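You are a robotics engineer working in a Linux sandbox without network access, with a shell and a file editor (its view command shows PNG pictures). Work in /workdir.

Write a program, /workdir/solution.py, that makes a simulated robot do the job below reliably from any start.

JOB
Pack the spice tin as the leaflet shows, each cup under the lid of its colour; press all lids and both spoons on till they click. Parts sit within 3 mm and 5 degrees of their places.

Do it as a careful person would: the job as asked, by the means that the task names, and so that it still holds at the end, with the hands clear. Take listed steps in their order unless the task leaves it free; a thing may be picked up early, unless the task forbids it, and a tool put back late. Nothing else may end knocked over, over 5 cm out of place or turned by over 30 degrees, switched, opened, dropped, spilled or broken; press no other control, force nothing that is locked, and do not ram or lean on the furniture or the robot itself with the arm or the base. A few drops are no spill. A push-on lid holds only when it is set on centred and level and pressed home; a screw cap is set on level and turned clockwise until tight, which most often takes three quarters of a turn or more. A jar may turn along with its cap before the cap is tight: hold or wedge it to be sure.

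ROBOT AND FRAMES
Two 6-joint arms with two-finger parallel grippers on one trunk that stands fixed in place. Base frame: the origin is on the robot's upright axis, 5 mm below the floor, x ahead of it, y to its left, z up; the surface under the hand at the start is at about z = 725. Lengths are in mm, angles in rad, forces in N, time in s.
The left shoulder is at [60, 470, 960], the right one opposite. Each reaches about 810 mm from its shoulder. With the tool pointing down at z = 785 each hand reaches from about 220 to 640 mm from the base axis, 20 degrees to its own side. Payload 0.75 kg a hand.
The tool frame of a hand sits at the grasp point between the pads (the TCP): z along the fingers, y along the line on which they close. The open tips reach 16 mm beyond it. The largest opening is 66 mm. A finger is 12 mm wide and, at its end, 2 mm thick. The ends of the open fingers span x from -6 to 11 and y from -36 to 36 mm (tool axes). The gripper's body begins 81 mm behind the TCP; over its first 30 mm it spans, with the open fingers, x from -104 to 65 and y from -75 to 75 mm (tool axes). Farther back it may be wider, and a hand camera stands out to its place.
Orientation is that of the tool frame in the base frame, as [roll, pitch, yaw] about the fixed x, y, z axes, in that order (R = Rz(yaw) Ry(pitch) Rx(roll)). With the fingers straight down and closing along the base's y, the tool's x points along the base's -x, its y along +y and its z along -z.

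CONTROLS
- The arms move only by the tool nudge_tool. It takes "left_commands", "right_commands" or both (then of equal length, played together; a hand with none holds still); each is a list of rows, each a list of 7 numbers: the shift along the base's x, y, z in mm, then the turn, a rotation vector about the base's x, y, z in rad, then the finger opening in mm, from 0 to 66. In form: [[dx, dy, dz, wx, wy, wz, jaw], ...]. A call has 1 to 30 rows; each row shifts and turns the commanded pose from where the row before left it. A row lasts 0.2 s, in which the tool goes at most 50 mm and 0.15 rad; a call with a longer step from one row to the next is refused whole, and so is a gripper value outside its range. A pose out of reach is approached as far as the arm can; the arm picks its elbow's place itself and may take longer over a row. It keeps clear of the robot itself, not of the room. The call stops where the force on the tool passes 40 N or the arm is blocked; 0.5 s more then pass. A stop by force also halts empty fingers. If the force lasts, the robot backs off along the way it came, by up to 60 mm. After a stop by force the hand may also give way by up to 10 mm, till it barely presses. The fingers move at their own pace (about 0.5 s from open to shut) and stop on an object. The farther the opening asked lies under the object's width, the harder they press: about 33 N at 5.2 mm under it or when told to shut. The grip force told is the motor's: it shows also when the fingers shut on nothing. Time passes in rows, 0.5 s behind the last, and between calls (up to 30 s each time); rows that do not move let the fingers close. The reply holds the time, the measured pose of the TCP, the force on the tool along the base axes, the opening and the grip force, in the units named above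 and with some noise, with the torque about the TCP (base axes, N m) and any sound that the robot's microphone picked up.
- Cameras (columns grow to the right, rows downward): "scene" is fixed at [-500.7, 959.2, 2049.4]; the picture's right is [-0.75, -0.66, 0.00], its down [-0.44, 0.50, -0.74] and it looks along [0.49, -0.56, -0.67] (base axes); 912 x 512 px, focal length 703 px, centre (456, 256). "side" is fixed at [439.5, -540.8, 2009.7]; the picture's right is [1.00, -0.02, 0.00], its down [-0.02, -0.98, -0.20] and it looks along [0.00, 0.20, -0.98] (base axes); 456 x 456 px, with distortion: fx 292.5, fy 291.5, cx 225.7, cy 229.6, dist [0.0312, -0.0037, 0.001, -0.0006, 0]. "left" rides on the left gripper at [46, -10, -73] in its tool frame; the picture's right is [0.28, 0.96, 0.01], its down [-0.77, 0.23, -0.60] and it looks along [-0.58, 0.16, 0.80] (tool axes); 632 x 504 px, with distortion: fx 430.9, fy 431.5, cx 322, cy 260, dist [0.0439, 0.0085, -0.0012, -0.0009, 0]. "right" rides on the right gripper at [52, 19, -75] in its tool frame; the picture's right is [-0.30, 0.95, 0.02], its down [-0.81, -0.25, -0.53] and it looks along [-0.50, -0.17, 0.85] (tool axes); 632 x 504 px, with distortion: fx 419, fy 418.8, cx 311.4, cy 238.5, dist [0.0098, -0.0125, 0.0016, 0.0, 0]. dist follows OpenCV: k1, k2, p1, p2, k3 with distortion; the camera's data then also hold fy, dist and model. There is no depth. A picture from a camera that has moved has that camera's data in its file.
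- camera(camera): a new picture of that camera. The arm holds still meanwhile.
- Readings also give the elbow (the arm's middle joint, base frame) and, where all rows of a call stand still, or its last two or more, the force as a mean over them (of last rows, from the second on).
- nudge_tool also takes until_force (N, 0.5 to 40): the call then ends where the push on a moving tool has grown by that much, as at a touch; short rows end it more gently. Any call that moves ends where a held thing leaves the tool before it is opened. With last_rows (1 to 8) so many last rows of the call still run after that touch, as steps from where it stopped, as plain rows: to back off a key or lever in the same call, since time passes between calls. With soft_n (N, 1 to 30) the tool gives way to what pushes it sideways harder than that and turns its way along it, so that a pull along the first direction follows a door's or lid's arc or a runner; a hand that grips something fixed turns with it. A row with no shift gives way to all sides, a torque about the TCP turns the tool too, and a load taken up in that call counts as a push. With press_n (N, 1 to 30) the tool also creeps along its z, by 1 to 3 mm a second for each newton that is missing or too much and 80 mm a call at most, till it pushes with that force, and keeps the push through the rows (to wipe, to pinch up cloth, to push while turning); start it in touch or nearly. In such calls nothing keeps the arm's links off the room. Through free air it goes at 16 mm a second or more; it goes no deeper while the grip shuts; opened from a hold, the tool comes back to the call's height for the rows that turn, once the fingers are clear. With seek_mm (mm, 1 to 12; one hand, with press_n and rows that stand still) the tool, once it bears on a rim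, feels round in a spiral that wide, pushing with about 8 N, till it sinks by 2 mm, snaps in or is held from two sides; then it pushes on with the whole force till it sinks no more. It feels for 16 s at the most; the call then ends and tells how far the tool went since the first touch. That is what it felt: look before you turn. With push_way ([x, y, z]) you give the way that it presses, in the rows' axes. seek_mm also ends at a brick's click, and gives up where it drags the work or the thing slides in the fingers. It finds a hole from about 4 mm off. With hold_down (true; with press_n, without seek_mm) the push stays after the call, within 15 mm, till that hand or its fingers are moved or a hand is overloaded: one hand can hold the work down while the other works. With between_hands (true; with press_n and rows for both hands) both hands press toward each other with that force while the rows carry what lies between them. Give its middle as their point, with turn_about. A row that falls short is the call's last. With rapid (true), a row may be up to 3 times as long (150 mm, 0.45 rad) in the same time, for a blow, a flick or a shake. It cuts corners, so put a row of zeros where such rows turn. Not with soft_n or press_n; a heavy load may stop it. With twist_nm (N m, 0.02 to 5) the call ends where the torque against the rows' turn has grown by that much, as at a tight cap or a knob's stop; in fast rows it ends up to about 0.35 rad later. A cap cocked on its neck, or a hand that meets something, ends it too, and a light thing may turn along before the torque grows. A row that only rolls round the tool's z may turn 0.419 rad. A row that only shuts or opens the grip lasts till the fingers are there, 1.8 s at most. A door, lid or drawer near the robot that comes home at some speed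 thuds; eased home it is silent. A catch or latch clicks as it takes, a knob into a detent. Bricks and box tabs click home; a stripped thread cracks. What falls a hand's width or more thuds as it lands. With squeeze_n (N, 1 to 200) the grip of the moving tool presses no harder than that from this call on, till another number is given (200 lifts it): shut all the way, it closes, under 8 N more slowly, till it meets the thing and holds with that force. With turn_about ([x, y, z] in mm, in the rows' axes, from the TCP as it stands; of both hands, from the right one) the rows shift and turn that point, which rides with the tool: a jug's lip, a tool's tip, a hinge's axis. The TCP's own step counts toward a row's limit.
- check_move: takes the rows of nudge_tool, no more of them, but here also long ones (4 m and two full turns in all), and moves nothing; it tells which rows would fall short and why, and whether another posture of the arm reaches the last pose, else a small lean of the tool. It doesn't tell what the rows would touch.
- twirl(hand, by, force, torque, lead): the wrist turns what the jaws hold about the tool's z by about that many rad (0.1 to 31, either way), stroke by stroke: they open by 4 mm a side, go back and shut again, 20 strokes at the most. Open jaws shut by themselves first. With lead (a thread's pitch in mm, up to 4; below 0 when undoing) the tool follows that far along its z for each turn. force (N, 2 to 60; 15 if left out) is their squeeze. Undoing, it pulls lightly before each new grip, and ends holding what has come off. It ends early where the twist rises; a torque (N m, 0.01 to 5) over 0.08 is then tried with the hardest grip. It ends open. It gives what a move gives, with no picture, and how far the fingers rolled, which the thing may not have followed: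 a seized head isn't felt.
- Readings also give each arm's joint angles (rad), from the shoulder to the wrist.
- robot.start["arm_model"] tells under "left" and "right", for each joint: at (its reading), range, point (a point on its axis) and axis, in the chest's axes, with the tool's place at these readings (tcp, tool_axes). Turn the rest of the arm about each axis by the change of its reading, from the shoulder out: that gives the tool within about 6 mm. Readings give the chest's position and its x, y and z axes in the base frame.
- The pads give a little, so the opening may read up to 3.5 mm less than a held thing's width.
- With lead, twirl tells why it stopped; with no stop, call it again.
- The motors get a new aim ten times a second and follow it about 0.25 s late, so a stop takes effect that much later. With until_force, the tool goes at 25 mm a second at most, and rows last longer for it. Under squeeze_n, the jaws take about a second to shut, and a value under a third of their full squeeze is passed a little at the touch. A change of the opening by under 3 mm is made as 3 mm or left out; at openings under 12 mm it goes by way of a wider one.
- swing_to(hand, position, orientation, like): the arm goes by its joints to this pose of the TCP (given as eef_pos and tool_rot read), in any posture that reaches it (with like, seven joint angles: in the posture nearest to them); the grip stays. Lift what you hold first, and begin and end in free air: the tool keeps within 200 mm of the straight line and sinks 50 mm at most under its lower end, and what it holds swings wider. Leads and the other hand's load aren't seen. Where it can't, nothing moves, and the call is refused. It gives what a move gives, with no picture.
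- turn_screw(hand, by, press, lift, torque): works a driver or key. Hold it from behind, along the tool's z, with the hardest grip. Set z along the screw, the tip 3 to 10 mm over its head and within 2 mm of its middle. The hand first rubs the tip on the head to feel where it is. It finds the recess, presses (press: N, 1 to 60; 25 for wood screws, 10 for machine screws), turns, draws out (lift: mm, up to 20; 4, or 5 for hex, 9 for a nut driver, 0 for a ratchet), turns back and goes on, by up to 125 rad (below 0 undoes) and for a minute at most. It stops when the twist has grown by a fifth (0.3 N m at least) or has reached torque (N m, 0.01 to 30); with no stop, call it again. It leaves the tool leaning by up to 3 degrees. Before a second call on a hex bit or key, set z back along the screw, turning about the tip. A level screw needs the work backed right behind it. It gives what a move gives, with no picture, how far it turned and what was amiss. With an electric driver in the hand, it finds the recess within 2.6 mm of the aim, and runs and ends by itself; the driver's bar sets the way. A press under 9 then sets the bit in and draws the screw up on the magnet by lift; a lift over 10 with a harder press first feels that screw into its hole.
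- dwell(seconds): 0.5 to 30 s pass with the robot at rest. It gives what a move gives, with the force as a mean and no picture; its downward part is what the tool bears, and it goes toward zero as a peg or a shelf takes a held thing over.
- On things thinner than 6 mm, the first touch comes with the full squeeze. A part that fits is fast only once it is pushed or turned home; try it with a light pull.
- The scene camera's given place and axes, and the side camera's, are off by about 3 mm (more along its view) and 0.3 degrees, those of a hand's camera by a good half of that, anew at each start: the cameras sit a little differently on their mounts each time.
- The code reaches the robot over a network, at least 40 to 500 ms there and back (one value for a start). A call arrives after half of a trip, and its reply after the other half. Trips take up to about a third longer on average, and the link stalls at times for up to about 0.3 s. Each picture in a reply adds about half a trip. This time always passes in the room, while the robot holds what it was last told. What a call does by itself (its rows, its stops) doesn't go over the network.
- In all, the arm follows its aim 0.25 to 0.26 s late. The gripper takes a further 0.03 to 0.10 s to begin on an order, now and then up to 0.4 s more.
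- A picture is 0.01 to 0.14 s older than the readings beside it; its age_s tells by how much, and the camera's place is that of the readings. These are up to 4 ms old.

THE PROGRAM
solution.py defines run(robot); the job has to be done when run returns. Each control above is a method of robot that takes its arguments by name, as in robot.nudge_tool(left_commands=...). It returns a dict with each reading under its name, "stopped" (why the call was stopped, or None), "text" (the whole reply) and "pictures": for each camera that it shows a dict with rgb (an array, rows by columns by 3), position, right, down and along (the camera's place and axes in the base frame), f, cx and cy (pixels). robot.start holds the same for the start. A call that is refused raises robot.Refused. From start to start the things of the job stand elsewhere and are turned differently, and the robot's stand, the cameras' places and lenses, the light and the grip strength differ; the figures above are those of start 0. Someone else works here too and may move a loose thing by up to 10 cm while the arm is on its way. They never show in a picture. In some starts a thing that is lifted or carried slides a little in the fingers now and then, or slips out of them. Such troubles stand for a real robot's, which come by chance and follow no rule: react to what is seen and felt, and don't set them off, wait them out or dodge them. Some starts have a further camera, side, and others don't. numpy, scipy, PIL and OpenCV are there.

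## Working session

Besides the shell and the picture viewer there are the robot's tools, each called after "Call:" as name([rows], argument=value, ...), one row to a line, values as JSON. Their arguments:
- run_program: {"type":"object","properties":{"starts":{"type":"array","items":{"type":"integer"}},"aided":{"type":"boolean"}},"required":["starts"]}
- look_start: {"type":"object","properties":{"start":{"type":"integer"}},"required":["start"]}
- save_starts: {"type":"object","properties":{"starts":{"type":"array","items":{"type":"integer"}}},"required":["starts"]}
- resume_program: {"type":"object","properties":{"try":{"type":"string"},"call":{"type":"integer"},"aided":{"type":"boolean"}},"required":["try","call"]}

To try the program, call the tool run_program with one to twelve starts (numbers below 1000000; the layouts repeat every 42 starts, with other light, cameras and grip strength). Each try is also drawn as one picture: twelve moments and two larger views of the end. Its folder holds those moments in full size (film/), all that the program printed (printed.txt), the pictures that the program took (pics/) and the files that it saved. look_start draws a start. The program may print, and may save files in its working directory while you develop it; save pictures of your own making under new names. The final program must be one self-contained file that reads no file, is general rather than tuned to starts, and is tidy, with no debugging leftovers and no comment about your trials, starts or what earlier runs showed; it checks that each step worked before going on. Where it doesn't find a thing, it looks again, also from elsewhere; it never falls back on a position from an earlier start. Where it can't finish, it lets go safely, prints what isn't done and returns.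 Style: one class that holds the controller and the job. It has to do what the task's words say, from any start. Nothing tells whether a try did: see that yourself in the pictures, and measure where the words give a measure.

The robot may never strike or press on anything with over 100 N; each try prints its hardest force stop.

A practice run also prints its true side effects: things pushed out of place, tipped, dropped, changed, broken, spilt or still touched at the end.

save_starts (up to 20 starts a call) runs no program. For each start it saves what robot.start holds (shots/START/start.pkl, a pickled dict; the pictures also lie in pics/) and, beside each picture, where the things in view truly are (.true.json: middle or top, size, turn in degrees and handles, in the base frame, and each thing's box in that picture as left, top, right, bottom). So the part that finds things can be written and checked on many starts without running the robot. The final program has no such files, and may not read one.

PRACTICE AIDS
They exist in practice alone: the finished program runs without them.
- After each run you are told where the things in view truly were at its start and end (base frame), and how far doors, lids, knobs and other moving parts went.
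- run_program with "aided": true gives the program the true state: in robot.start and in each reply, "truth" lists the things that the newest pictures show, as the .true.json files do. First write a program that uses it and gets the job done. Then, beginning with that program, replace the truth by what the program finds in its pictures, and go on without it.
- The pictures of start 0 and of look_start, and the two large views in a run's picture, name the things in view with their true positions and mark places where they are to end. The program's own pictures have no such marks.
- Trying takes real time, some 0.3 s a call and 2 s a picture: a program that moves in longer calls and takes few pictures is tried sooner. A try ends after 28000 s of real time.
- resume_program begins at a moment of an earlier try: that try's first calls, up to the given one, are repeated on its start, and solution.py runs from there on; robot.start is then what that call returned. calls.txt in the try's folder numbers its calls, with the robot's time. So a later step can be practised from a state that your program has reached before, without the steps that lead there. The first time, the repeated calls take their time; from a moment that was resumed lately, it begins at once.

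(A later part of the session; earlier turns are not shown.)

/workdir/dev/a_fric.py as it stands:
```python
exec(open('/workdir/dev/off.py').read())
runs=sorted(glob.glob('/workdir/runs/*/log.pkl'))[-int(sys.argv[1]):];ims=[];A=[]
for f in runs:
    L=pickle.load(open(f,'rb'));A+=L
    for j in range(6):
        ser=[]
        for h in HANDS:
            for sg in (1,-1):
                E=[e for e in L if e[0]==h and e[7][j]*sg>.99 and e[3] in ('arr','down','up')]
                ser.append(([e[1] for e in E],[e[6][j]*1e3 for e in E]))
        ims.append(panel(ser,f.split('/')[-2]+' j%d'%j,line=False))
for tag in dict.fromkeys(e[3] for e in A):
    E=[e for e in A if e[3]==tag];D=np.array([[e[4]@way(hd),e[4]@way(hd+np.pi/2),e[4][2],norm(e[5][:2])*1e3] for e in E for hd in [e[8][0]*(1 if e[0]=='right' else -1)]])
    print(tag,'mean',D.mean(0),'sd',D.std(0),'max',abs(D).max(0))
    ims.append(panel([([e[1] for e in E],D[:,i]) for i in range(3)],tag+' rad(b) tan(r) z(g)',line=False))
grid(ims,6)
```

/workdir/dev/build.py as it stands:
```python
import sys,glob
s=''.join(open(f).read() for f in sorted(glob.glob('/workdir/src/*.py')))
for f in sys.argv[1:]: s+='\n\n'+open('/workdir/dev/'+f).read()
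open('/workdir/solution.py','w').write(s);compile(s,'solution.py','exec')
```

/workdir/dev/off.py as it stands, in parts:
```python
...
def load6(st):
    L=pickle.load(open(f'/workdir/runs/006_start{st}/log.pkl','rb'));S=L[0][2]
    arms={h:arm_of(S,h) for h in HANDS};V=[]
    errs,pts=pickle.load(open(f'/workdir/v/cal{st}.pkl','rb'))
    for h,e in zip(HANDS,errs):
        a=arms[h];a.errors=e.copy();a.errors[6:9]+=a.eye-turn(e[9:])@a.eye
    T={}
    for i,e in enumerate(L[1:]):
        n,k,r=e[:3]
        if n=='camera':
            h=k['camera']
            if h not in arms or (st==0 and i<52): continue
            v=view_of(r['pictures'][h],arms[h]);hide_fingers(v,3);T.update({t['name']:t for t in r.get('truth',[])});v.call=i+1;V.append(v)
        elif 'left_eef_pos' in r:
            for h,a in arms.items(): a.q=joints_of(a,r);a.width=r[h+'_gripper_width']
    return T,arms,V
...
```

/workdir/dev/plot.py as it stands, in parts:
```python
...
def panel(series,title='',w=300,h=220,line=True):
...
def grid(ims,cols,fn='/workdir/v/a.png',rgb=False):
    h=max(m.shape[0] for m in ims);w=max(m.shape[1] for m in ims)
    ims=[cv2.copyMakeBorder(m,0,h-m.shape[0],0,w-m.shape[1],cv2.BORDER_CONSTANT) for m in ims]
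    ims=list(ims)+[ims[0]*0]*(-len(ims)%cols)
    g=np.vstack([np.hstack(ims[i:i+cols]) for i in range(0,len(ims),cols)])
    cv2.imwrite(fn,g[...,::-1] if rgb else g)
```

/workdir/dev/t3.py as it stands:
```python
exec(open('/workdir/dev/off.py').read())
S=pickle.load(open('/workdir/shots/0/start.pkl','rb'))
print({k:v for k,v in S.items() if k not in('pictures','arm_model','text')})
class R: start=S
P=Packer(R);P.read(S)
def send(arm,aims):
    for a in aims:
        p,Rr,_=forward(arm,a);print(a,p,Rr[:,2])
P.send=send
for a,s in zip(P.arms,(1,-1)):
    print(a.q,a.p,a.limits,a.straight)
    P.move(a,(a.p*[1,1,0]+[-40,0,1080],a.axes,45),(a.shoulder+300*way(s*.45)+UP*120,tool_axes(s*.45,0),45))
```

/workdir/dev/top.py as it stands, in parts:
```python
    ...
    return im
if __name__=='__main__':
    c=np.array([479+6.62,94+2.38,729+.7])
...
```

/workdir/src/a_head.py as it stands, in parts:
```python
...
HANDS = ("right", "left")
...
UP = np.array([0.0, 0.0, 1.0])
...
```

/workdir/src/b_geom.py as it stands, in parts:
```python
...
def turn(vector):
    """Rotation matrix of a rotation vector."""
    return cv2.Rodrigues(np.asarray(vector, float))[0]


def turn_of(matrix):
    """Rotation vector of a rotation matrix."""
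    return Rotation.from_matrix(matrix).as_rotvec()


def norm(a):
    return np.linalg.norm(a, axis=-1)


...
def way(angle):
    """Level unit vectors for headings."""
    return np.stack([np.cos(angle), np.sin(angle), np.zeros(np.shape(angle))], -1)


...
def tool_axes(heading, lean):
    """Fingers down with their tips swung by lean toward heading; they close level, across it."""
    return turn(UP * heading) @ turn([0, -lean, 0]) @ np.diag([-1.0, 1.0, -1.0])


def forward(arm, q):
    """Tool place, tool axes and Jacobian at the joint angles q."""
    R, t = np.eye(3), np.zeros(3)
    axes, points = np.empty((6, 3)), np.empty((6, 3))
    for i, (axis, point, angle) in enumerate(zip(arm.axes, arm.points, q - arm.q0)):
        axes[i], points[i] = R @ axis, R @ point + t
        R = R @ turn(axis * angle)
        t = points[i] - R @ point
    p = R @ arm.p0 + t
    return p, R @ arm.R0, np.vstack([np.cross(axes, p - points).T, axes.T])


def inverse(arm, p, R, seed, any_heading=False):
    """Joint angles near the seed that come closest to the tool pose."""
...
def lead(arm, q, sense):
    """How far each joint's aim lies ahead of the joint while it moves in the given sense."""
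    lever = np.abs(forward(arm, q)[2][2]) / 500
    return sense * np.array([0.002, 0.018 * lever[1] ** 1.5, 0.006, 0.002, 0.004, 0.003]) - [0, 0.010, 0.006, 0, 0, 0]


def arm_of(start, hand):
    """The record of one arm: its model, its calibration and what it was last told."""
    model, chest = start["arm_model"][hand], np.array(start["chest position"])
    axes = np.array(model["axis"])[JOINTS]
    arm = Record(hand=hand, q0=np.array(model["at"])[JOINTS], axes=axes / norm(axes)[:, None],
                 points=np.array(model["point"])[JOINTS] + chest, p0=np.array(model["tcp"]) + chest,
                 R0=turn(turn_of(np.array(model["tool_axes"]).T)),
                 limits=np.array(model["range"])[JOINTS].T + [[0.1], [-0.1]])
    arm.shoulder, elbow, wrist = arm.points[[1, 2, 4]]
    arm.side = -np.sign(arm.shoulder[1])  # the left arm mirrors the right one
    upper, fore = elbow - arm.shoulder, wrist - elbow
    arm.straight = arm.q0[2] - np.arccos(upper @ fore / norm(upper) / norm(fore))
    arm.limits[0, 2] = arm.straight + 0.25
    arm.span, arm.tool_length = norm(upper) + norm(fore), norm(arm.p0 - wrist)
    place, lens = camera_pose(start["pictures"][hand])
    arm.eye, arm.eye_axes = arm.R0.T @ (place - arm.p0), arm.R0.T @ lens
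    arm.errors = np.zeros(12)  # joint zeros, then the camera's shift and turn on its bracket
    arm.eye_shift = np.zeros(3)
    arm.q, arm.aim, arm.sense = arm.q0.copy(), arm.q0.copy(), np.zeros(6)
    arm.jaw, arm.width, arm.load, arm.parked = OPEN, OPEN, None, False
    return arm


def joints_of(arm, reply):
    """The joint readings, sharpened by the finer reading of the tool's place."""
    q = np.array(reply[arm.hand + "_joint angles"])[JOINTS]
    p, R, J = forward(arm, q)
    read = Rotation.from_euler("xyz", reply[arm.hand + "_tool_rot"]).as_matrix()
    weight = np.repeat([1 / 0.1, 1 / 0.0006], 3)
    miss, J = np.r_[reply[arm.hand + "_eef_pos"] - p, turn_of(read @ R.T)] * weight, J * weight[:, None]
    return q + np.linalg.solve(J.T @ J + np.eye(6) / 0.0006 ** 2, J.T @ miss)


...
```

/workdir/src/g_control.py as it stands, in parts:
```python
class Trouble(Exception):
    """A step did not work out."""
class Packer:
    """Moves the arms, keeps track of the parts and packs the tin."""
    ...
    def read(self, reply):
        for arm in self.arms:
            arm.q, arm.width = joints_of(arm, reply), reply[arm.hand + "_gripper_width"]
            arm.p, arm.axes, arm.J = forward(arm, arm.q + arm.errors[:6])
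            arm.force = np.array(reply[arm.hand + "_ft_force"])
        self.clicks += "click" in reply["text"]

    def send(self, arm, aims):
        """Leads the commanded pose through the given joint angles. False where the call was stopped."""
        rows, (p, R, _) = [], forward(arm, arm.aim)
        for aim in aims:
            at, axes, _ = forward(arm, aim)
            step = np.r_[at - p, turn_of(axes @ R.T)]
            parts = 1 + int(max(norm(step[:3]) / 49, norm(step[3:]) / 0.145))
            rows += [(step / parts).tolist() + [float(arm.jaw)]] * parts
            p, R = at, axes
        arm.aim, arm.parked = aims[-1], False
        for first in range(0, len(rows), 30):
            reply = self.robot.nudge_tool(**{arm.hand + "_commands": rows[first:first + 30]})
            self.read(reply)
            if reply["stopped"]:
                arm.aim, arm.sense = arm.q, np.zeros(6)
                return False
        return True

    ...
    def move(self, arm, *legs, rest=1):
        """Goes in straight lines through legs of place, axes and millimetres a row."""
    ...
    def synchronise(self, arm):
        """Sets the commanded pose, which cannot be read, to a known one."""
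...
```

```bash
cd /workdir && sed -i 's/zip(arm.axes, arm.points/zip(arm.hinges, arm.points/; s/\[JOINTS\], axes=axes \/ norm/[JOINTS], hinges=axes \/ norm/' src/b_geom.py && python dev/t3.py | tail -42
cat > dev/mock.py <<'E'
exec(open('/workdir/dev/off.py').read())
class Mock:
    class Refused(Exception): pass
    def __init__(s,st):
        s.start=pickle.load(open(f'/workdir/shots/{st}/start.pkl','rb'));s.a={h:arm_of(s.start,h) for h in HANDS};s.t=0;s.n=0
        for a in s.a.values(): a.c=a.q+lead(a,a.q,0);a.cp,a.cR,_=forward(a,a.c);a.limits[0,2]=a.straight+.05;a.maxjump=0
    def reply(s):
        r={'stopped':None,'text':'','clock':s.t};s.n+=1
        for h,a in s.a.items():
            p,R,_=forward(a,a.q);r.update({h+'_eef_pos':p.round(1).tolist(),h+'_tool_rot':Rotation.from_matrix(R).as_euler('xyz').round(3).tolist(),h+'_ft_force':[0,0,0],h+'_gripper_width':a.width,h+'_finger_force':0,h+'_joint angles':np.insert(a.q,2,0).round(3).tolist()})
        return r
    def step(s,a):
        c=inverse(a,a.cp,a.cR,a.c);j=abs(c-a.c).max()
        if j>.4: print('JUMP',a.hand,j,a.cp,c)
        a.c=c;lo=c-lead(a,a.q,1.2);hi=c-lead(a,a.q,-1.2);a.q=np.clip(a.q,lo,hi)
    def nudge_tool(s,**k):
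        for h,a in s.a.items():
            rows=k.get(h+'_commands',[]);assert len(rows)<=30
            for r in rows:
                r=np.array(r);assert norm(r[:3])<=50 and norm(r[3:6])<=.15 and 0<=r[6]<=66
                a.cp=a.cp+r[:3];a.cR=turn(r[3:6])@a.cR;a.width=r[6];s.step(a);s.t+=.2
        s.t+=.7;return s.reply()
    def swing_to(s,hand,position,orientation,like=None):
        a=s.a[hand];a.cp=np.array(position);a.cR=Rotation.from_euler('xyz',orientation).as_matrix();s.step(a);return s.reply()
    def camera(s,camera):
        p=dict(s.start['pictures'][camera])
        if camera in s.a:
            a=s.a[camera];t,R,_=forward(a,a.q);L=R@a.eye_axes;p.update(position=t+R@a.eye,right=L[:,0],down=L[:,1],along=L[:,2])
        return {'pictures':{camera:p}}
if __name__=='__main__':
    import os;os.chdir('/tmp');exec(open('/workdir/dev/'+sys.argv[1]).read());m=Mock(int(sys.argv[2]));t=time.time();run(m);print('sim',m.t,'calls',m.n,'cpu',time.time()-t)
E
cat > dev/x_fric.py <<'E'
import pickle
def run(robot):
    P=Packer(robot);P.read(robot.start);log=[];rng=np.random.default_rng(1)
    def mv(a,*legs,**k):
        ok=P.move(a,*legs,**k)
        if not ok or norm(a.p-legs[-1][0])>25 or norm(turn_of(a.axes@legs[-1][1].T))>.2: raise Trouble(str((ok,a.hand,a.p,legs[-1][0],a.q)))
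    try:
      for a,s in zip(P.arms,(1,-1)):
        mv(a,(a.p*[1,1,0]+[-40,0,1080],a.axes,45),(a.shoulder+300*way(s*.45)+UP*120,tool_axes(s*.45,0),45));P.synchronise(a)
      for a,s in zip(P.arms,(1,-1)):
        for r,lean in ((250,0),(350,0),(450,0),(520,0),(560,0),(580,0),(620,.3),(640,.3),(660,.6),(700,.6),(515,.6),(400,.6),(300,.6)):
            h=s*rng.uniform(.75,.95);p=a.shoulder*[1,1,0]+r*way(h)+UP*865;R=tool_axes(h+(rng.uniform(-1,1) if lean==0 else 0),lean)
            def note(tag,t): log.append((a.hand,r,lean,tag,a.p-t,turn_of(a.axes@R.T),a.aim-a.q,a.sense.copy(),a.q,a.J,a.force))
            mv(a,(p+UP*30,R,45),(p,R,10),rest=2);note('arr',p)
            for i in range(2): mv(a,(p-UP*3*(i+1),R,5));note('c%d'%i,p-UP*3*(i+1))
            mv(a,(p-UP*36,R,6));note('down',p-UP*36)
            for i in range(2): mv(a,(p-UP*(33-3*i),R,5));note('u%d'%i,p-UP*(33-3*i))
            mv(a,(p,R,6));note('up',p)
        mv(a,(a.p*[1,1,0]+UP*1000,a.axes,45),(a.shoulder+300*way(s*.45)+UP*120,tool_axes(s*.45,0),45))
    except Trouble as e: print('ABORT',e)
    pickle.dump(log,open('log.pkl','wb'));print(len(log),np.max([norm(e[4]) for e in log]))
E
python dev/mock.py x_fric.py 0; python dev/mock.py x_fric.py 9
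```

```text
{'stopped': None, 'clock': 0.0, 'left_eef_pos': [449.1, 271.3, 965.8], 'left_tool_rot': [3.135, -0.012, 3.14], 'left_ft_force': [-0.3, -0.4, -0.4], 'left_moment': [0.03, -0.02, 0.0], 'left_gripper_width': 65.9, 'left_finger_force': 0.0, 'left_joint angles': [0.471, 0.302, 0.0, 1.48, 0.0, 1.374, 0.469], 'left_elbow': [190.0, 402.9, 1229.0], 'right_eef_pos': [338.0, -108.0, 1046.8], 'right_tool_rot': [-3.131, -0.007, -3.141], 'right_ft_force': [-0.5, -0.9, 0.0], 'right_moment': [-0.01, 0.03, 0.01], 'right_gripper_width': 65.9, 'right_finger_force': 0.1, 'right_joint angles': [0.916, 0.356, 0.0, 1.127, 0.0, 1.67, 0.915], 'right_elbow': [156.9, -343.0, 1221.0], 'chest position': [0.0, -0.1, 960.2], 'chest axes': [[1.0, -0.0003, 0.0], [0.0003, 1.0, 0.0], [0.0, 0.0, 1.0]]}
[ 0.92  0.36  1.13 -0.    1.67  0.91] [ 338.08 -107.9  1046.84] [[-2.95 -1.72  0.45 -2.95 -1.73 -2.95]
 [ 2.95  1.12  3.01  2.95  2.1   2.95]] 0.19600123068437125
[0.95 0.3  1.14 0.   1.71 0.95] [ 314.88 -110.13 1069.26] [-0. -0. -1.]
[0.99 0.26 1.13 0.   1.75 0.99] [ 295.71 -108.93 1089.42] [ 0.    0.01 -1.  ]
[ 0.94  0.18  1.26 -0.    1.7   0.86] [ 301.55 -139.1  1086.56] [ 0.01  0.   -1.  ]
[ 0.89  0.1   1.36 -0.    1.67  0.74] [ 305.69 -168.04 1086.68] [ 0.01  0.01 -1.  ]
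[ 0.83  0.03  1.45 -0.    1.65  0.61] [ 309.64 -196.87 1086.54] [ 0.01  0.01 -1.  ]
[ 0.77 -0.03  1.52 -0.    1.64  0.49] [ 313.58 -225.72 1086.29] [ 0.01  0.01 -1.  ]
[ 0.7  -0.09  1.59 -0.    1.63  0.37] [ 317.49 -254.54 1085.99] [ 0.02  0.01 -1.  ]
[ 0.62 -0.14  1.64 -0.    1.62  0.24] [ 321.3  -283.24 1085.7 ] [ 0.02  0.01 -1.  ]
[ 0.54 -0.18  1.68 -0.    1.62  0.12] [ 325.07 -311.81 1085.44] [ 0.02  0.01 -1.  ]
[ 0.45 -0.21  1.72  0.    1.61 -0.  ] [ 328.9  -340.4  1085.22] [ 0.02  0.01 -1.  ]
[ 0.45 -0.21  1.72  0.    1.61 -0.  ] [ 328.9  -340.4  1085.22] [ 0.02  0.01 -1.  ]
[0.47 0.3  1.48 0.   1.37 0.47] [449.06 271.39 965.88] [[-2.95 -1.72  0.45 -2.95 -1.73 -2.95]
 [ 2.95  1.12  3.01  2.95  2.1   2.95]] 0.1960204610446692
[0.49 0.23 1.43 0.   1.48 0.49] [ 435.21  270.47 1013.06] [ 0. -0. -1.]
[0.5  0.18 1.37 0.   1.58 0.5 ] [ 421.21  270.75 1051.53] [ 0.01 -0.   -1.  ]
[0.52 0.14 1.29 0.   1.7  0.52] [ 407.15  271.09 1089.75] [ 0.01 -0.01 -1.  ]
[ 0.5   0.05  1.43 -0.    1.66  0.38] [ 388.21  289.96 1086.28] [ 0.01 -0.   -1.  ]
[ 0.49 -0.04  1.53 -0.    1.64  0.25] [ 368.64  307.07 1086.04] [ 0.01 -0.   -1.  ]
[ 0.47 -0.13  1.63 -0.    1.62  0.13] [ 348.95  323.95 1085.63] [ 0.02 -0.01 -1.  ]
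[ 0.45 -0.21  1.72 -0.    1.61 -0.  ] [ 329.17  340.6  1085.16] [ 0.02 -0.01 -1.  ]
[ 0.45 -0.21  1.72 -0.    1.61 -0.  ] [ 329.17  340.6  1085.16] [ 0.02 -0.01 -1.  ]
182 6.4052610167773
sim 325.19999999999294 calls 188 cpu 2.7961277961730957
182 6.393399361024758
sim 326.3999999999929 calls 188 cpu 2.8324451446533203
```

```bash
cd /workdir && python dev/build.py x_fric.py
```

```text
(no output)
```

Call:
run_program(starts=[0], aided=true)

```text
start 0: the program ran to its end; ended at 305 s after 188 calls; force stops 0; side effects: none; picture: runs/013_start0/film.png
truly, at the start (base frame, mm): round spice tin middle [425.0, -130.0, 754.0], turned 1.0 degrees; salt cup middle [438.0, -470.0, 747.0], turned -66.0 degrees; turmeric cup middle [562.0, -338.0, 747.0], turned -172.0 degrees; mustard cup middle [493.0, -369.0, 747.0], turned -179.0 degrees; chilli cup middle [495.0, -303.0, 747.0], turned 42.0 degrees; cardamom cup middle [529.0, -441.0, 747.0], turned 22.0 degrees; masala cup middle [423.0, -315.0, 747.0], turned -122.0 degrees; cumin cup middle [397.0, -383.0, 747.0], turned 148.0 degrees; white cup lid middle [498.0, 296.0, 739.0], turned 113.0 degrees; yellow cup lid middle [579.0, 277.0, 739.0], turned -145.0 degrees; black cup lid middle [527.0, 230.0, 739.0], turned -134.0 degrees; red cup lid middle [433.0, 237.0, 739.0], turned 148.0 degrees; green cup lid middle [554.0, 338.0, 739.0], turned -153.0 degrees; orange cup lid middle [441.0, 376.0, 739.0], turned -38.0 degrees; brown cup lid middle [437.0, 307.0, 739.0], turned 89.0 degrees; glass tin lid middle [479.0, 94.0, 747.0], turned -168.0 degrees
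truly, at the end (base frame, mm): round spice tin middle [425.0, -130.0, 754.0], turned 1.0 degrees; salt cup middle [438.0, -470.0, 747.0], turned -66.0 degrees; turmeric cup middle [562.0, -338.0, 747.0], turned -172.0 degrees; mustard cup middle [493.0, -369.0, 747.0], turned -179.0 degrees; chilli cup middle [495.0, -303.0, 747.0], turned 42.0 degrees; cardamom cup middle [529.0, -441.0, 747.0], turned 22.0 degrees; masala cup middle [423.0, -315.0, 747.0], turned -122.0 degrees; cumin cup middle [397.0, -383.0, 747.0], turned 148.0 degrees; white cup lid middle [498.0, 296.0, 739.0], turned 113.0 degrees; yellow cup lid middle [579.0, 277.0, 739.0], turned -145.0 degrees; black cup lid middle [527.0, 230.0, 739.0], turned -134.0 degrees; red cup lid middle [433.0, 237.0, 739.0], turned 148.0 degrees; green cup lid middle [554.0, 338.0, 739.0], turned -153.0 degrees; orange cup lid middle [441.0, 376.0, 739.0], turned -38.0 degrees; brown cup lid middle [437.0, 307.0, 739.0], turned 89.0 degrees; glass tin lid middle [479.0, 94.0, 747.0], turned -168.0 degrees
182 16.82056733975722
```

```bash
cd /workdir && python dev/a_fric.py 1
```

```text
arr mean [-0.87  0.4  -4.85  9.86] sd [1.54 1.01 5.38 5.77] max [ 4.04  2.97 16.33 21.65]
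c0 mean [0.07 0.03 1.5  5.07] sd [1.18 1.01 3.32 3.67] max [ 4.21  2.78 10.67 18.6 ]
c1 mean [-0.57 -0.14 -2.16  5.84] sd [0.82 0.78 4.37 4.03] max [ 2.34  2.04 13.34 14.27]
down mean [ 0.   -0.13 -1.21  6.38] sd [1.4  0.98 2.81 5.29] max [ 3.91  3.17 10.31 25.95]
u0 mean [-0.43 -0.    0.39  8.26] sd [1.45 0.88 3.79 5.67] max [ 3.32  1.71  9.27 29.18]
u1 mean [-0.32 -0.01 -1.01  5.91] sd [1.04 0.85 3.59 4.61] max [ 2.42  2.02  9.34 16.46]
up mean [-0.46 -0.11 -0.77  3.87] sd [1.33 1.15 1.77 1.63] max [2.64 3.43 3.47 7.35]
```

View /workdir/v/a.png

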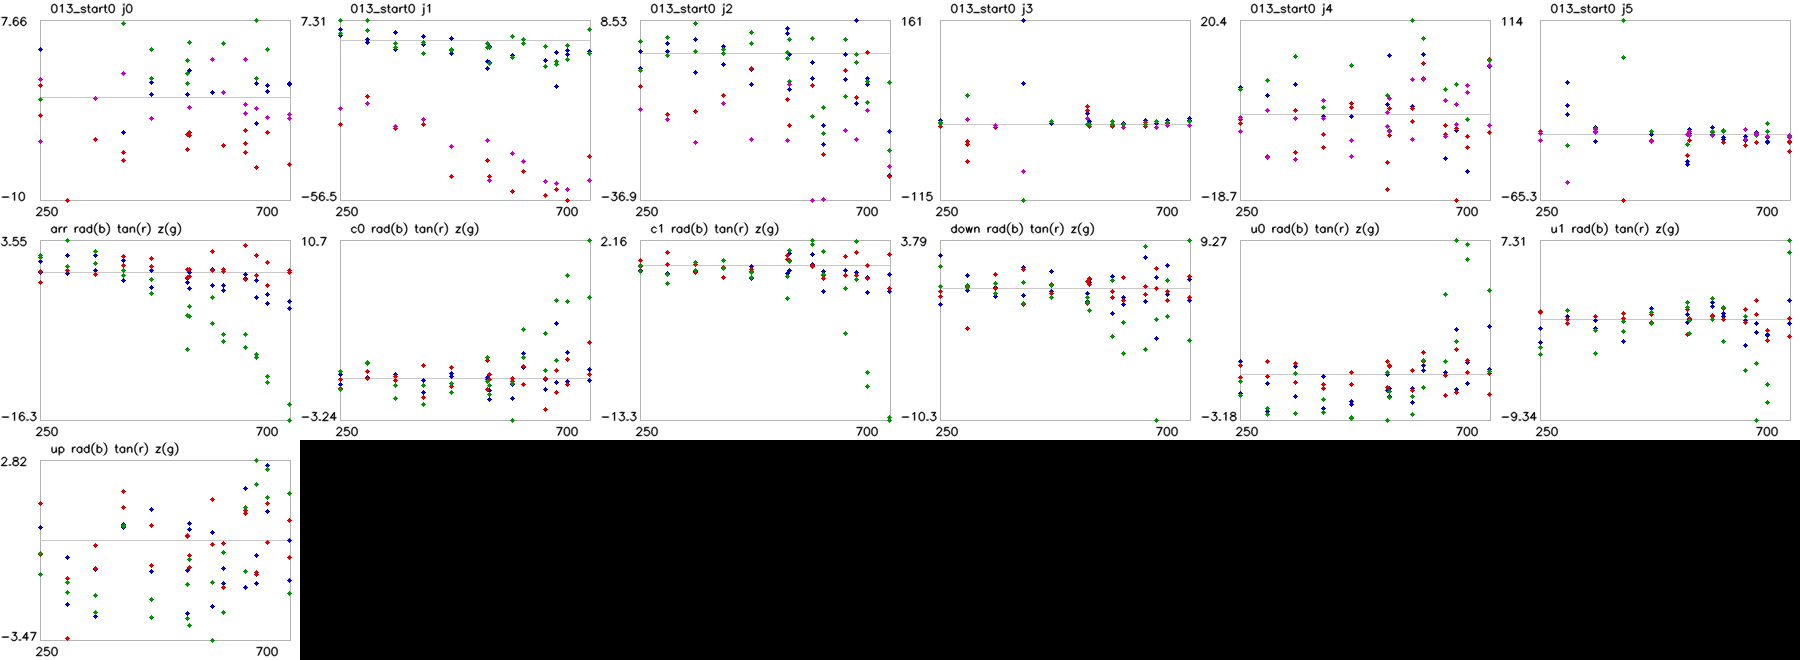

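```bash
cd /workdir && cat > dev/t3.py <<'E'
exec(open('/workdir/dev/off.py').read())
np.set_printoptions(precision=1,formatter={'float':lambda x:'%5.1f'%x})
L=pickle.load(open('runs/013_start0/log.pkl','rb'));pq=None
for e in L:
    if e[0]=='right' and e[1] in (350,520,560,620,660,700): print(e[1],e[2],'%4s'%e[3],e[4],'lead',e[6]*1e3,'dq',(e[8]-pq)*1e3,'F',e[10])
    pq=e[8]
E
python dev/t3.py
```

```text
350 0  arr [ -0.5   0.9   1.0] lead [ -4.1  -3.1   3.7   3.5  -8.4  -7.2] dq [-70.1 274.6 -367.1   2.5  89.1  27.6] F [  0.6   1.9   7.3]
350 0   c0 [  0.1   0.3  -0.5] lead [ -3.8  -4.6   3.6  -1.0  -5.9  -7.5] dq [ -2.5   8.5   6.6   0.1 -17.0 -19.3] F [  0.1   2.2   7.3]
350 0   c1 [ -0.4  -0.3   0.2] lead [ -2.9  -1.9   0.7  -2.3  -4.2   3.7] dq [ -0.1   2.1   6.3  -0.1  -8.9  -0.0] F [  1.4   2.8   5.8]
350 0 down [ -0.4  -0.5   0.4] lead [ -1.3   3.0  -4.7  -3.8   0.7   7.2] dq [ -0.3  65.4  31.0   0.1 -99.0   1.8] F [  1.2   2.4   5.8]
350 0   u0 [  0.8  -0.0   0.0] lead [  0.2 -21.8 -10.5   0.3   1.2  -0.2] dq [  0.9   1.0 -13.8  -5.7  21.6  10.9] F [ -2.7  -2.3  -5.7]
350 0   u1 [ -0.8  -0.4  -3.2] lead [  0.3 -30.4   0.9   1.5   3.5   0.7] dq [ -0.6  -2.0   4.2   7.0  -0.1 -14.2] F [  8.3   9.7  -5.8]
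350 0   up [ -0.6  -0.8  -1.9] lead [  1.2 -31.1 -14.5  -1.2   6.4   3.2] dq [  0.6 -71.1 -27.9  -4.1  95.7  10.1] F [  2.7   0.5  -7.9]
520 0  arr [ -0.7  -1.8  -3.7] lead [  2.7  -2.1  -9.0  -2.4   1.2   4.9] dq [101.7 218.5 -380.2  -1.8 161.8  24.8] F [  3.0   2.8   4.7]
520 0   c0 [ -0.5  -0.9  -0.6] lead [  2.0  -1.7 -23.2   0.2  -0.3   5.8] dq [  1.8   1.8  -3.8  -2.8   0.4   3.3] F [ -9.7 -15.0   1.2]
520 0   c1 [  0.3   1.1   0.3] lead [ -0.9  -1.5 -11.3   4.8   3.1   2.9] dq [  0.3   3.8   0.5   2.1 -12.6   3.8] F [  1.8   2.6   4.8]
520 0 down [  0.1   0.6  -1.7] lead [ -3.7  -7.9  -0.2   5.0  -4.6  -5.8] dq [ -0.4  48.5  24.1   0.4 -62.8  -0.2] F [  2.4   2.9   5.5]
520 0   u0 [ -1.1  -0.4  -1.6] lead [ -4.2 -46.9  -2.9   3.4   0.9  -8.0] dq [ -0.1 -10.6   8.7   1.8   0.7  -0.4] F [  9.1  12.5  -5.2]
520 0   u1 [ -0.2  -0.1  -0.1] lead [ -4.4 -43.9 -20.2  -0.4   9.7  -3.4] dq [ -0.4  -8.6   0.0  -1.7   1.4  -6.9] F [  0.3   1.8  -8.2]
520 0   up [  0.8   0.2  -3.0] lead [ -3.4 -48.1 -18.0  -0.0  12.7   1.3] dq [ -1.2 -30.3 -40.6   0.2  74.7   5.9] F [ -0.7   0.2  -8.8]
560 0  arr [ -1.1  -1.0  -5.7] lead [ -3.6  -6.0  -6.4   1.8   1.2   0.2] dq [-54.2 170.3 -307.9  -0.1 146.6 764.5] F [  2.3   3.4   5.1]
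560 0   c0 [ -1.0  -1.2  -3.2] lead [ -3.2 -52.3  -9.8   2.3  -0.5  -6.8] dq [ -1.0  -0.9   3.4   1.7  -3.5  -1.6] F [  7.0   9.8  -4.6]
560 0   c1 [  0.7   0.6   2.2] lead [ -1.1 -49.1  -8.4  -2.0   0.6  -0.6] dq [ -0.4  -4.5   0.4   0.6 -10.5  -7.2] F [ 16.3  19.8  -1.3]
560 0 down [  0.8   0.6   0.6] lead [  1.6  -5.4  -2.2  -2.9  -1.5   7.3] dq [  0.3  36.6  37.6  -1.3 -71.1   4.2] F [  3.3   3.9   4.8]
560 0   u0 [ -0.5  -2.2  -1.5] lead [  3.2 -52.9   2.3   0.1  -6.4   0.0] dq [ -0.3   0.1  -3.0  -3.3  18.8   9.2] F [ 13.7  15.7  -3.6]
560 0   u1 [  0.5   1.1  -0.0] lead [  3.6 -52.3   2.2   1.0  -8.1  -5.7] dq [  0.5  -8.6   1.0   6.1 -11.7  -7.5] F [ 18.3  20.7  -3.2]
560 0   up [ -0.9   1.1  -1.5] lead [  0.5 -53.6  -8.0  -1.4   1.5  -3.4] dq [  3.5 -26.5 -46.8  -4.6  80.2  -1.2] F [ -0.3  -2.0  -7.8]
620 0.3  arr [  0.1  -1.0  -8.3] lead [ -4.5  -9.2  -0.2   3.8  -4.5  -5.6] dq [-82.9 -82.0 211.6  -9.7 -416.1  75.2] F [  4.0   2.7   5.8]
620 0.3   c0 [ -0.0  -0.1   3.4] lead [ -4.9 -49.0  -6.1   9.3  -1.8  -8.7] dq [ -0.2 -22.2  16.1   4.8 -12.5  -6.6] F [ 20.3  21.7  -1.2]
620 0.3   c1 [ -0.9   0.1  -2.0] lead [ -5.4  -0.4 -18.6   6.9   0.3  -1.3] dq [  0.1  13.3   1.7   4.1  -7.0   1.5] F [ -3.2  -1.7   3.5]
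620 0.3 down [ -0.4  -1.1  -4.8] lead [ -3.2  -6.9  -6.4  -2.5  -2.4  -2.2] dq [ -2.8  41.1  32.3   2.9 -67.2   2.2] F [  3.4   4.2   5.2]
620 0.3   u0 [  1.2  -0.9   5.5] lead [  3.2 -41.9 -26.9  -2.1  10.1  -3.1] dq [ -0.1 -25.8   7.6  -5.6   0.5  -3.4] F [  3.3   3.0  -8.1]
620 0.3   u1 [ -2.3  -1.2  -4.8] lead [  1.0   6.0 -37.4   1.5  13.5  -2.5] dq [  4.5  11.9  -1.6  -2.5   7.8   5.3] F [-14.6 -15.6   1.7]
620 0.3   up [  0.5   2.1   1.2] lead [ -5.3 -54.9  -4.3   7.0  -9.6 -10.7] dq [  0.3 -22.3 -79.0   0.5  96.9  -0.6] F [ -1.2  -0.3  -7.5]
660 0.6  arr [ -1.3  -3.5 -12.2] lead [ -3.4  -3.5  -7.9   6.6  -4.8  -7.6] dq [-96.6 -130.3 383.6  -3.8 -536.1   6.5] F [  2.7   3.1   4.8]
660 0.6   c0 [  0.3   2.4   8.0] lead [ -2.2 -49.2 -11.2   9.4 -10.4 -10.7] dq [  4.6 -17.6 -13.6  -0.9  -1.2  -7.9] F [  4.9   3.9  -5.1]
660 0.6   c1 [ -0.8  -2.5  -9.3] lead [ -2.5  -2.5 -11.4  -0.9   0.6  -0.3] dq [ -6.4  20.4  23.6  13.0 -23.1  -1.8] F [  1.6   3.6   6.1]
660 0.6 down [ -0.2  -0.5  -2.2] lead [  0.7  -4.8  -6.2   2.1  -7.3  -3.1] dq [  4.4  40.6   3.8 -17.0 -47.3   7.3] F [  1.1   1.2   4.9]
660 0.6   u0 [  0.5   0.6   7.9] lead [ -2.2 -43.4 -12.6   9.8  -3.2 -11.0] dq [ -0.0 -24.9   9.8   3.1  -4.9  -0.8] F [ 16.0  18.5  -5.3]
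660 0.6   u1 [  0.4  -2.5  -6.1] lead [  0.1   0.6 -18.4   2.9  -5.7   0.5] dq [ -5.0  21.4 -13.9  10.6  20.8 -13.5] F [-16.5 -15.6   1.9]
660 0.6   up [  0.9   2.8   2.5] lead [  1.2 -56.5   0.3   3.5 -12.4  -7.1] dq [  7.1 -47.7 -36.0 -11.4  64.4  24.9] F [  3.7   4.4  -8.0]
700 0.6  arr [ -2.9  -2.9 -16.3] lead [  1.4   3.9 -30.8   5.1  11.9  -8.4] dq [ 27.0 215.7 -364.5   6.9 172.8 -17.7] F [  4.0   4.5   5.6]
700 0.6   c0 [  0.3   0.7  10.7] lead [  1.6 -44.2 -28.1  -1.0   3.5   4.0] dq [  0.1 -16.2 -38.5  -0.2  27.6  -2.1] F [ 14.0  15.6  -4.1]
700 0.6   c1 [ -2.2  -1.1 -13.2] lead [ -1.3   4.5 -31.9   5.8   9.8  -5.7] dq [  2.9  24.8  33.3  -8.9 -37.4  15.9] F [  5.3   4.6   4.4]
700 0.6 down [ -1.3  -0.1  -4.0] lead [ -6.6  -4.0 -19.5   9.5  -4.0 -17.3] dq [ -1.5  31.8   8.6   6.9 -43.3  -3.7] F [-10.1 -10.0   4.3]
700 0.6   u0 [  3.3   1.5   5.8] lead [ -3.4 -64.4  -0.6   4.1  -6.2  -7.6] dq [ -4.5 -11.7 -10.7   5.2  -2.5 -15.3] F [ -1.3   0.2  -8.5]
700 0.6   u1 [  0.9  -1.4   6.1] lead [  0.9 -48.2 -12.3  10.1   3.0  -9.1] dq [  2.8 -21.2  27.4 -15.2   3.0  17.0] F [ 15.7  16.0  -5.6]
700 0.6   up [ -0.5   0.5   1.6] lead [  1.3 -41.2 -31.0   7.0  10.3  -6.6] dq [ -0.1 -21.7 -43.0  16.5  65.1 -15.7] F [ -1.5  -1.8  -7.7]
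```

```bash
cd /workdir && cat > dev/t3.py <<'E'
exec(open('/workdir/dev/off.py').read())
ims=[]
for f in sys.argv[1:]:
  st=int(f.split('start')[1]);S=pickle.load(open(f'shots/{st}/start.pkl','rb'));A={h:arm_of(S,h) for h in HANDS}
  L=pickle.load(open(f+'/log.pkl','rb'))
  for j in range(6):
    ser=[]
    for h in HANDS:
      for sg in (1,-1):
        X=[];Y=[]
        for p,e in zip(L,L[1:]):
            dq=(e[8]-p[8])[j]
            if e[0]!=h or dq*sg<.002 or e[7][j]*sg<.9 or (e[3]=='arr' and j in(0,3,5)) or abs(e[8][4])<.15 and j>2: continue
            t,R,J=forward(A[h],e[8]);w=t-R[:,2]*90
            lev=abs((J[:3,j]+np.cross(J[3:,j],w-t))[2])
            X.append(lev if j in(1,2,4) else e[1]);Y.append(e[6][j]*1e3)
        ser.append((X,Y))
    ims.append(panel(ser,'%d j%d'%(st,j),line=False,h=300))
grid(ims,6)
E
python dev/t3.py runs/013_start0
```

```text
(no output)
```

View /workdir/v/a.png

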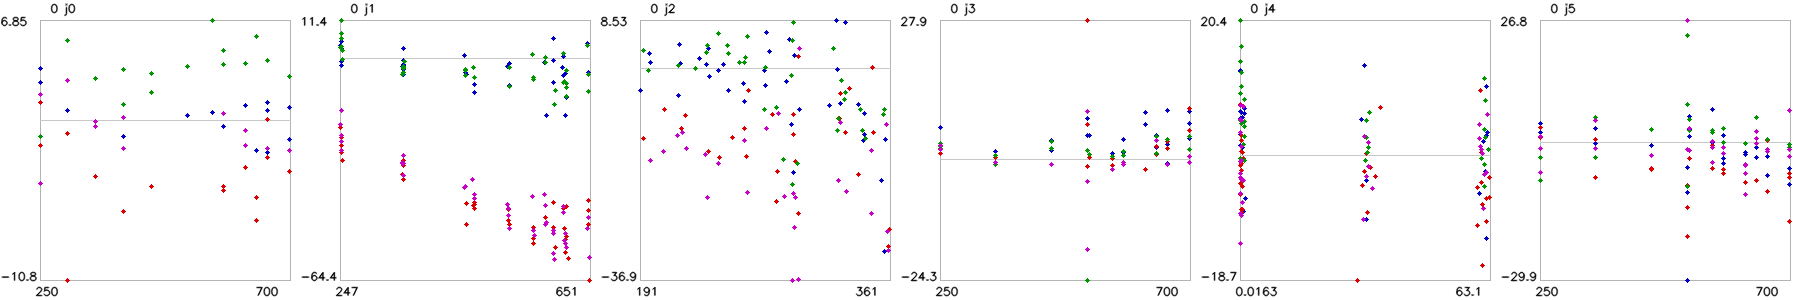

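```bash
cd /workdir && for r in 007 009 010 011; do echo == $r; sed -n '/^def run/,$p' runs/${r}_start0/solution.py | head -30; done
```

```text
== 007
def run(robot):
    d=Dev(robot);h='right'
    np.set_printoptions(precision=1,suppress=True,linewidth=200,floatmode='fixed')
    def rep(tag):
        p,R=d.pose(h);pc,Rc=d.K[h].fk(d.qc[h])
        print(tag,d.r['clock'],'dq',1e3*(d.q(h)-d.qc[h]),'dp',p-pc,'dr',1e3*vr(R@Rc.T),'F',d.r[h+'_ft_force'])
    try:
        A=np.array([430,-130,850.]);R=toolR(0.74)
        for k in range(6):
            d.go(h,A+[0,0,50],R,step=15);rep('up  ')
            d.go(h,A,R,step=6);rep('down')
        for k in range(6):
            d.go(h,[400,-380,900],toolR(0.1,0.2));rep('away')
            d.go(h,A+[0,0,50],R);rep('back')
            d.go(h,A,R,step=6);rep('down')
        for k in range(4):
            d.path(h,[d.qc[h]]*5);rep('hold')
        d.go(h,A+[0,0,50],R,step=15);rep('up  ')
        for k in range(25):
            d.go(h,A+[0,0,48-2*k],R,step=6,hold=0);rep('step')
    finally: d.save()
== 009
def run(robot):
    d=Dev(robot)
    # leaflet
    d.go('right',[380,-450,1100],toolR(-0.5,0.3));d.go('right',[300,-560,1000],toolR(-0.7,0.75));d.cam('right')
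    d.go('right',[280,-600,960],toolR(-0.6,0.9));d.cam('right')
    d.go('right',[380,-450,1100],toolR(-0.5,0.3))
    # left camera looks level along -y at the right fingers
    d.go('left',[330,200,1080],toolR(-0.9,0.8));d.go('left',[330,-40,1060],toolR(-1.57,1.3))
    d.go('right',[330,-200,1000],toolR(0.8,0))
    for hd in (-0.8,0,0.8,1.57,2.4,3.14):
        d.go('right',[330,-190,930],toolR(hd,0));d.cam('left')
    d.jaw['right']=0
    d.go('right',[330,-190,930],toolR(1.57,0),hold=6);d.cam('left');d.cam('right')
    for j in (12,24,40,54,66):
        d.jaw['right']=j;d.go('right',[330,-190,930],toolR(1.57,0),hold=4);d.cam('right');print(j,d.r['right_gripper_width'])
    d.save()
== 010
def run(robot):
    d=Dev(robot)
    d.go('right',[330,-220,1060],toolR(0.8,0))
    d.go('left',[330,200,1080],toolR(-0.9,0.8));d.go('left',[330,-30,1030],toolR(-1.57,1.15))
    for hd in (0,0.8,1.57,2.4,3.14):
        d.go('right',[330,-190,1010],toolR(hd,0));d.cam('left')
    d.jaw['right']=0
    for hd in (1.57,0.5,-0.5,-1.57):
        d.go('right',[330,-190,1010],toolR(hd,0),hold=3);d.cam('left')
    d.jaw['right']=66
    d.go('right',[330,-190,1010],toolR(hd,0),hold=5);d.cam('left')
    d.go('left',[330,-90,1000],toolR(-1.57,1.15))
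    for hd in (-1.57,0,1.57):
        d.go('right',[330,-190,1010],toolR(hd,0));d.cam('left')
    d.save()
== 011
def run(robot):
    d=Dev(robot);h='right';K=d.K[h]
    np.set_printoptions(precision=1,suppress=True,linewidth=200)
    def show(t):
        p,R=d.pose(h);J=K.fk(d.q(h),True)[2];F=np.r_[d.r[h+'_ft_force'],np.array(d.r[h+'_moment'])*1000]
        print(t,'t',d.r['clock'],'cmd',K.fk(d.qc[h])[0],'p',p,'dq',(d.qc[h]-d.q(h))*1e3,'F',F[:3],'tau',(J.T@F).round(),d.r['stopped'])
    print(robot.check_move(right_commands=[[0,0,0,0,0,0,66],[500,0,0,0,0,0,66]])['text'])
    p=np.array([330,-330,900.]);R=toolR(0.3,0)
    r=d.call('swing_to',hand=h,position=p.tolist(),orientation=Rot.from_matrix(R).as_euler('xyz').tolist());d.qc[h]=K.ik(p,R,d.qc[h]);show('swing')
    d.call('dwell',seconds=2);show('dwell')
    d.jaw[h]=0
    for s in (1,-1,1,-1):
        q0=d.qc[h].copy();d.path(h,[q0+s*i*.01 for i in (1,2,3,4,5,6,7,8,9,10,10)]);show('j')
    for x in (600,630,645,655,660,663):
        d.go(h,[60+(x-60)*np.cos(.7),-470+(x-60)*np.sin(.7),960],toolR(.7,np.pi/2*0)) if 0 else d.go(h,np.array([60,-470,1000])+(x-60-2+200)*np.array([np.cos(.7),np.sin(.7),0])+200*(toolR(.7,1.1)[:,2]-toolR(.7,np.pi/2)[:,2]),toolR(.7,1.1));show('reach %d q2 %.3f'%(x,d.qc[h][2]))
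    d.go(h,[400,-250,950],R)
    d.go(h,[325,-260,800],R)
    for z in (760,745,735,725,715,705,695,685,675,665):
        d.go(h,[325,-260,z],R,step=5);show('down')
        if d.r['stopped']: print(d.r['text']);break
    d.path(h,[d.qc[h]]*3);show('still')
    d.go(h,[325,-260,800],R,step=20);show('up')
    p=np.array([325,-260,800.])
    d.call('swing_to',hand=h,position=p.tolist(),orientation=Rot.from_matrix(R).as_euler('xyz').tolist());d.qc[h]=K.ik(p,R,d.qc[h]);show('swing')
    d.go(h,[325,-260,735],R,step=5);show('down')
    for n in (10,20,30):
        d.path(h,[d.qc[h]]*15,press_n=n);show('press %d'%n);print([l for l in d.r['text'].split('\n') if not l.startswith('left')])
    d.path(h,[d.qc[h]]*3);show('still')
    d.go(h,[325,-260,800],R,step=20);show('up')
    d.save()
```

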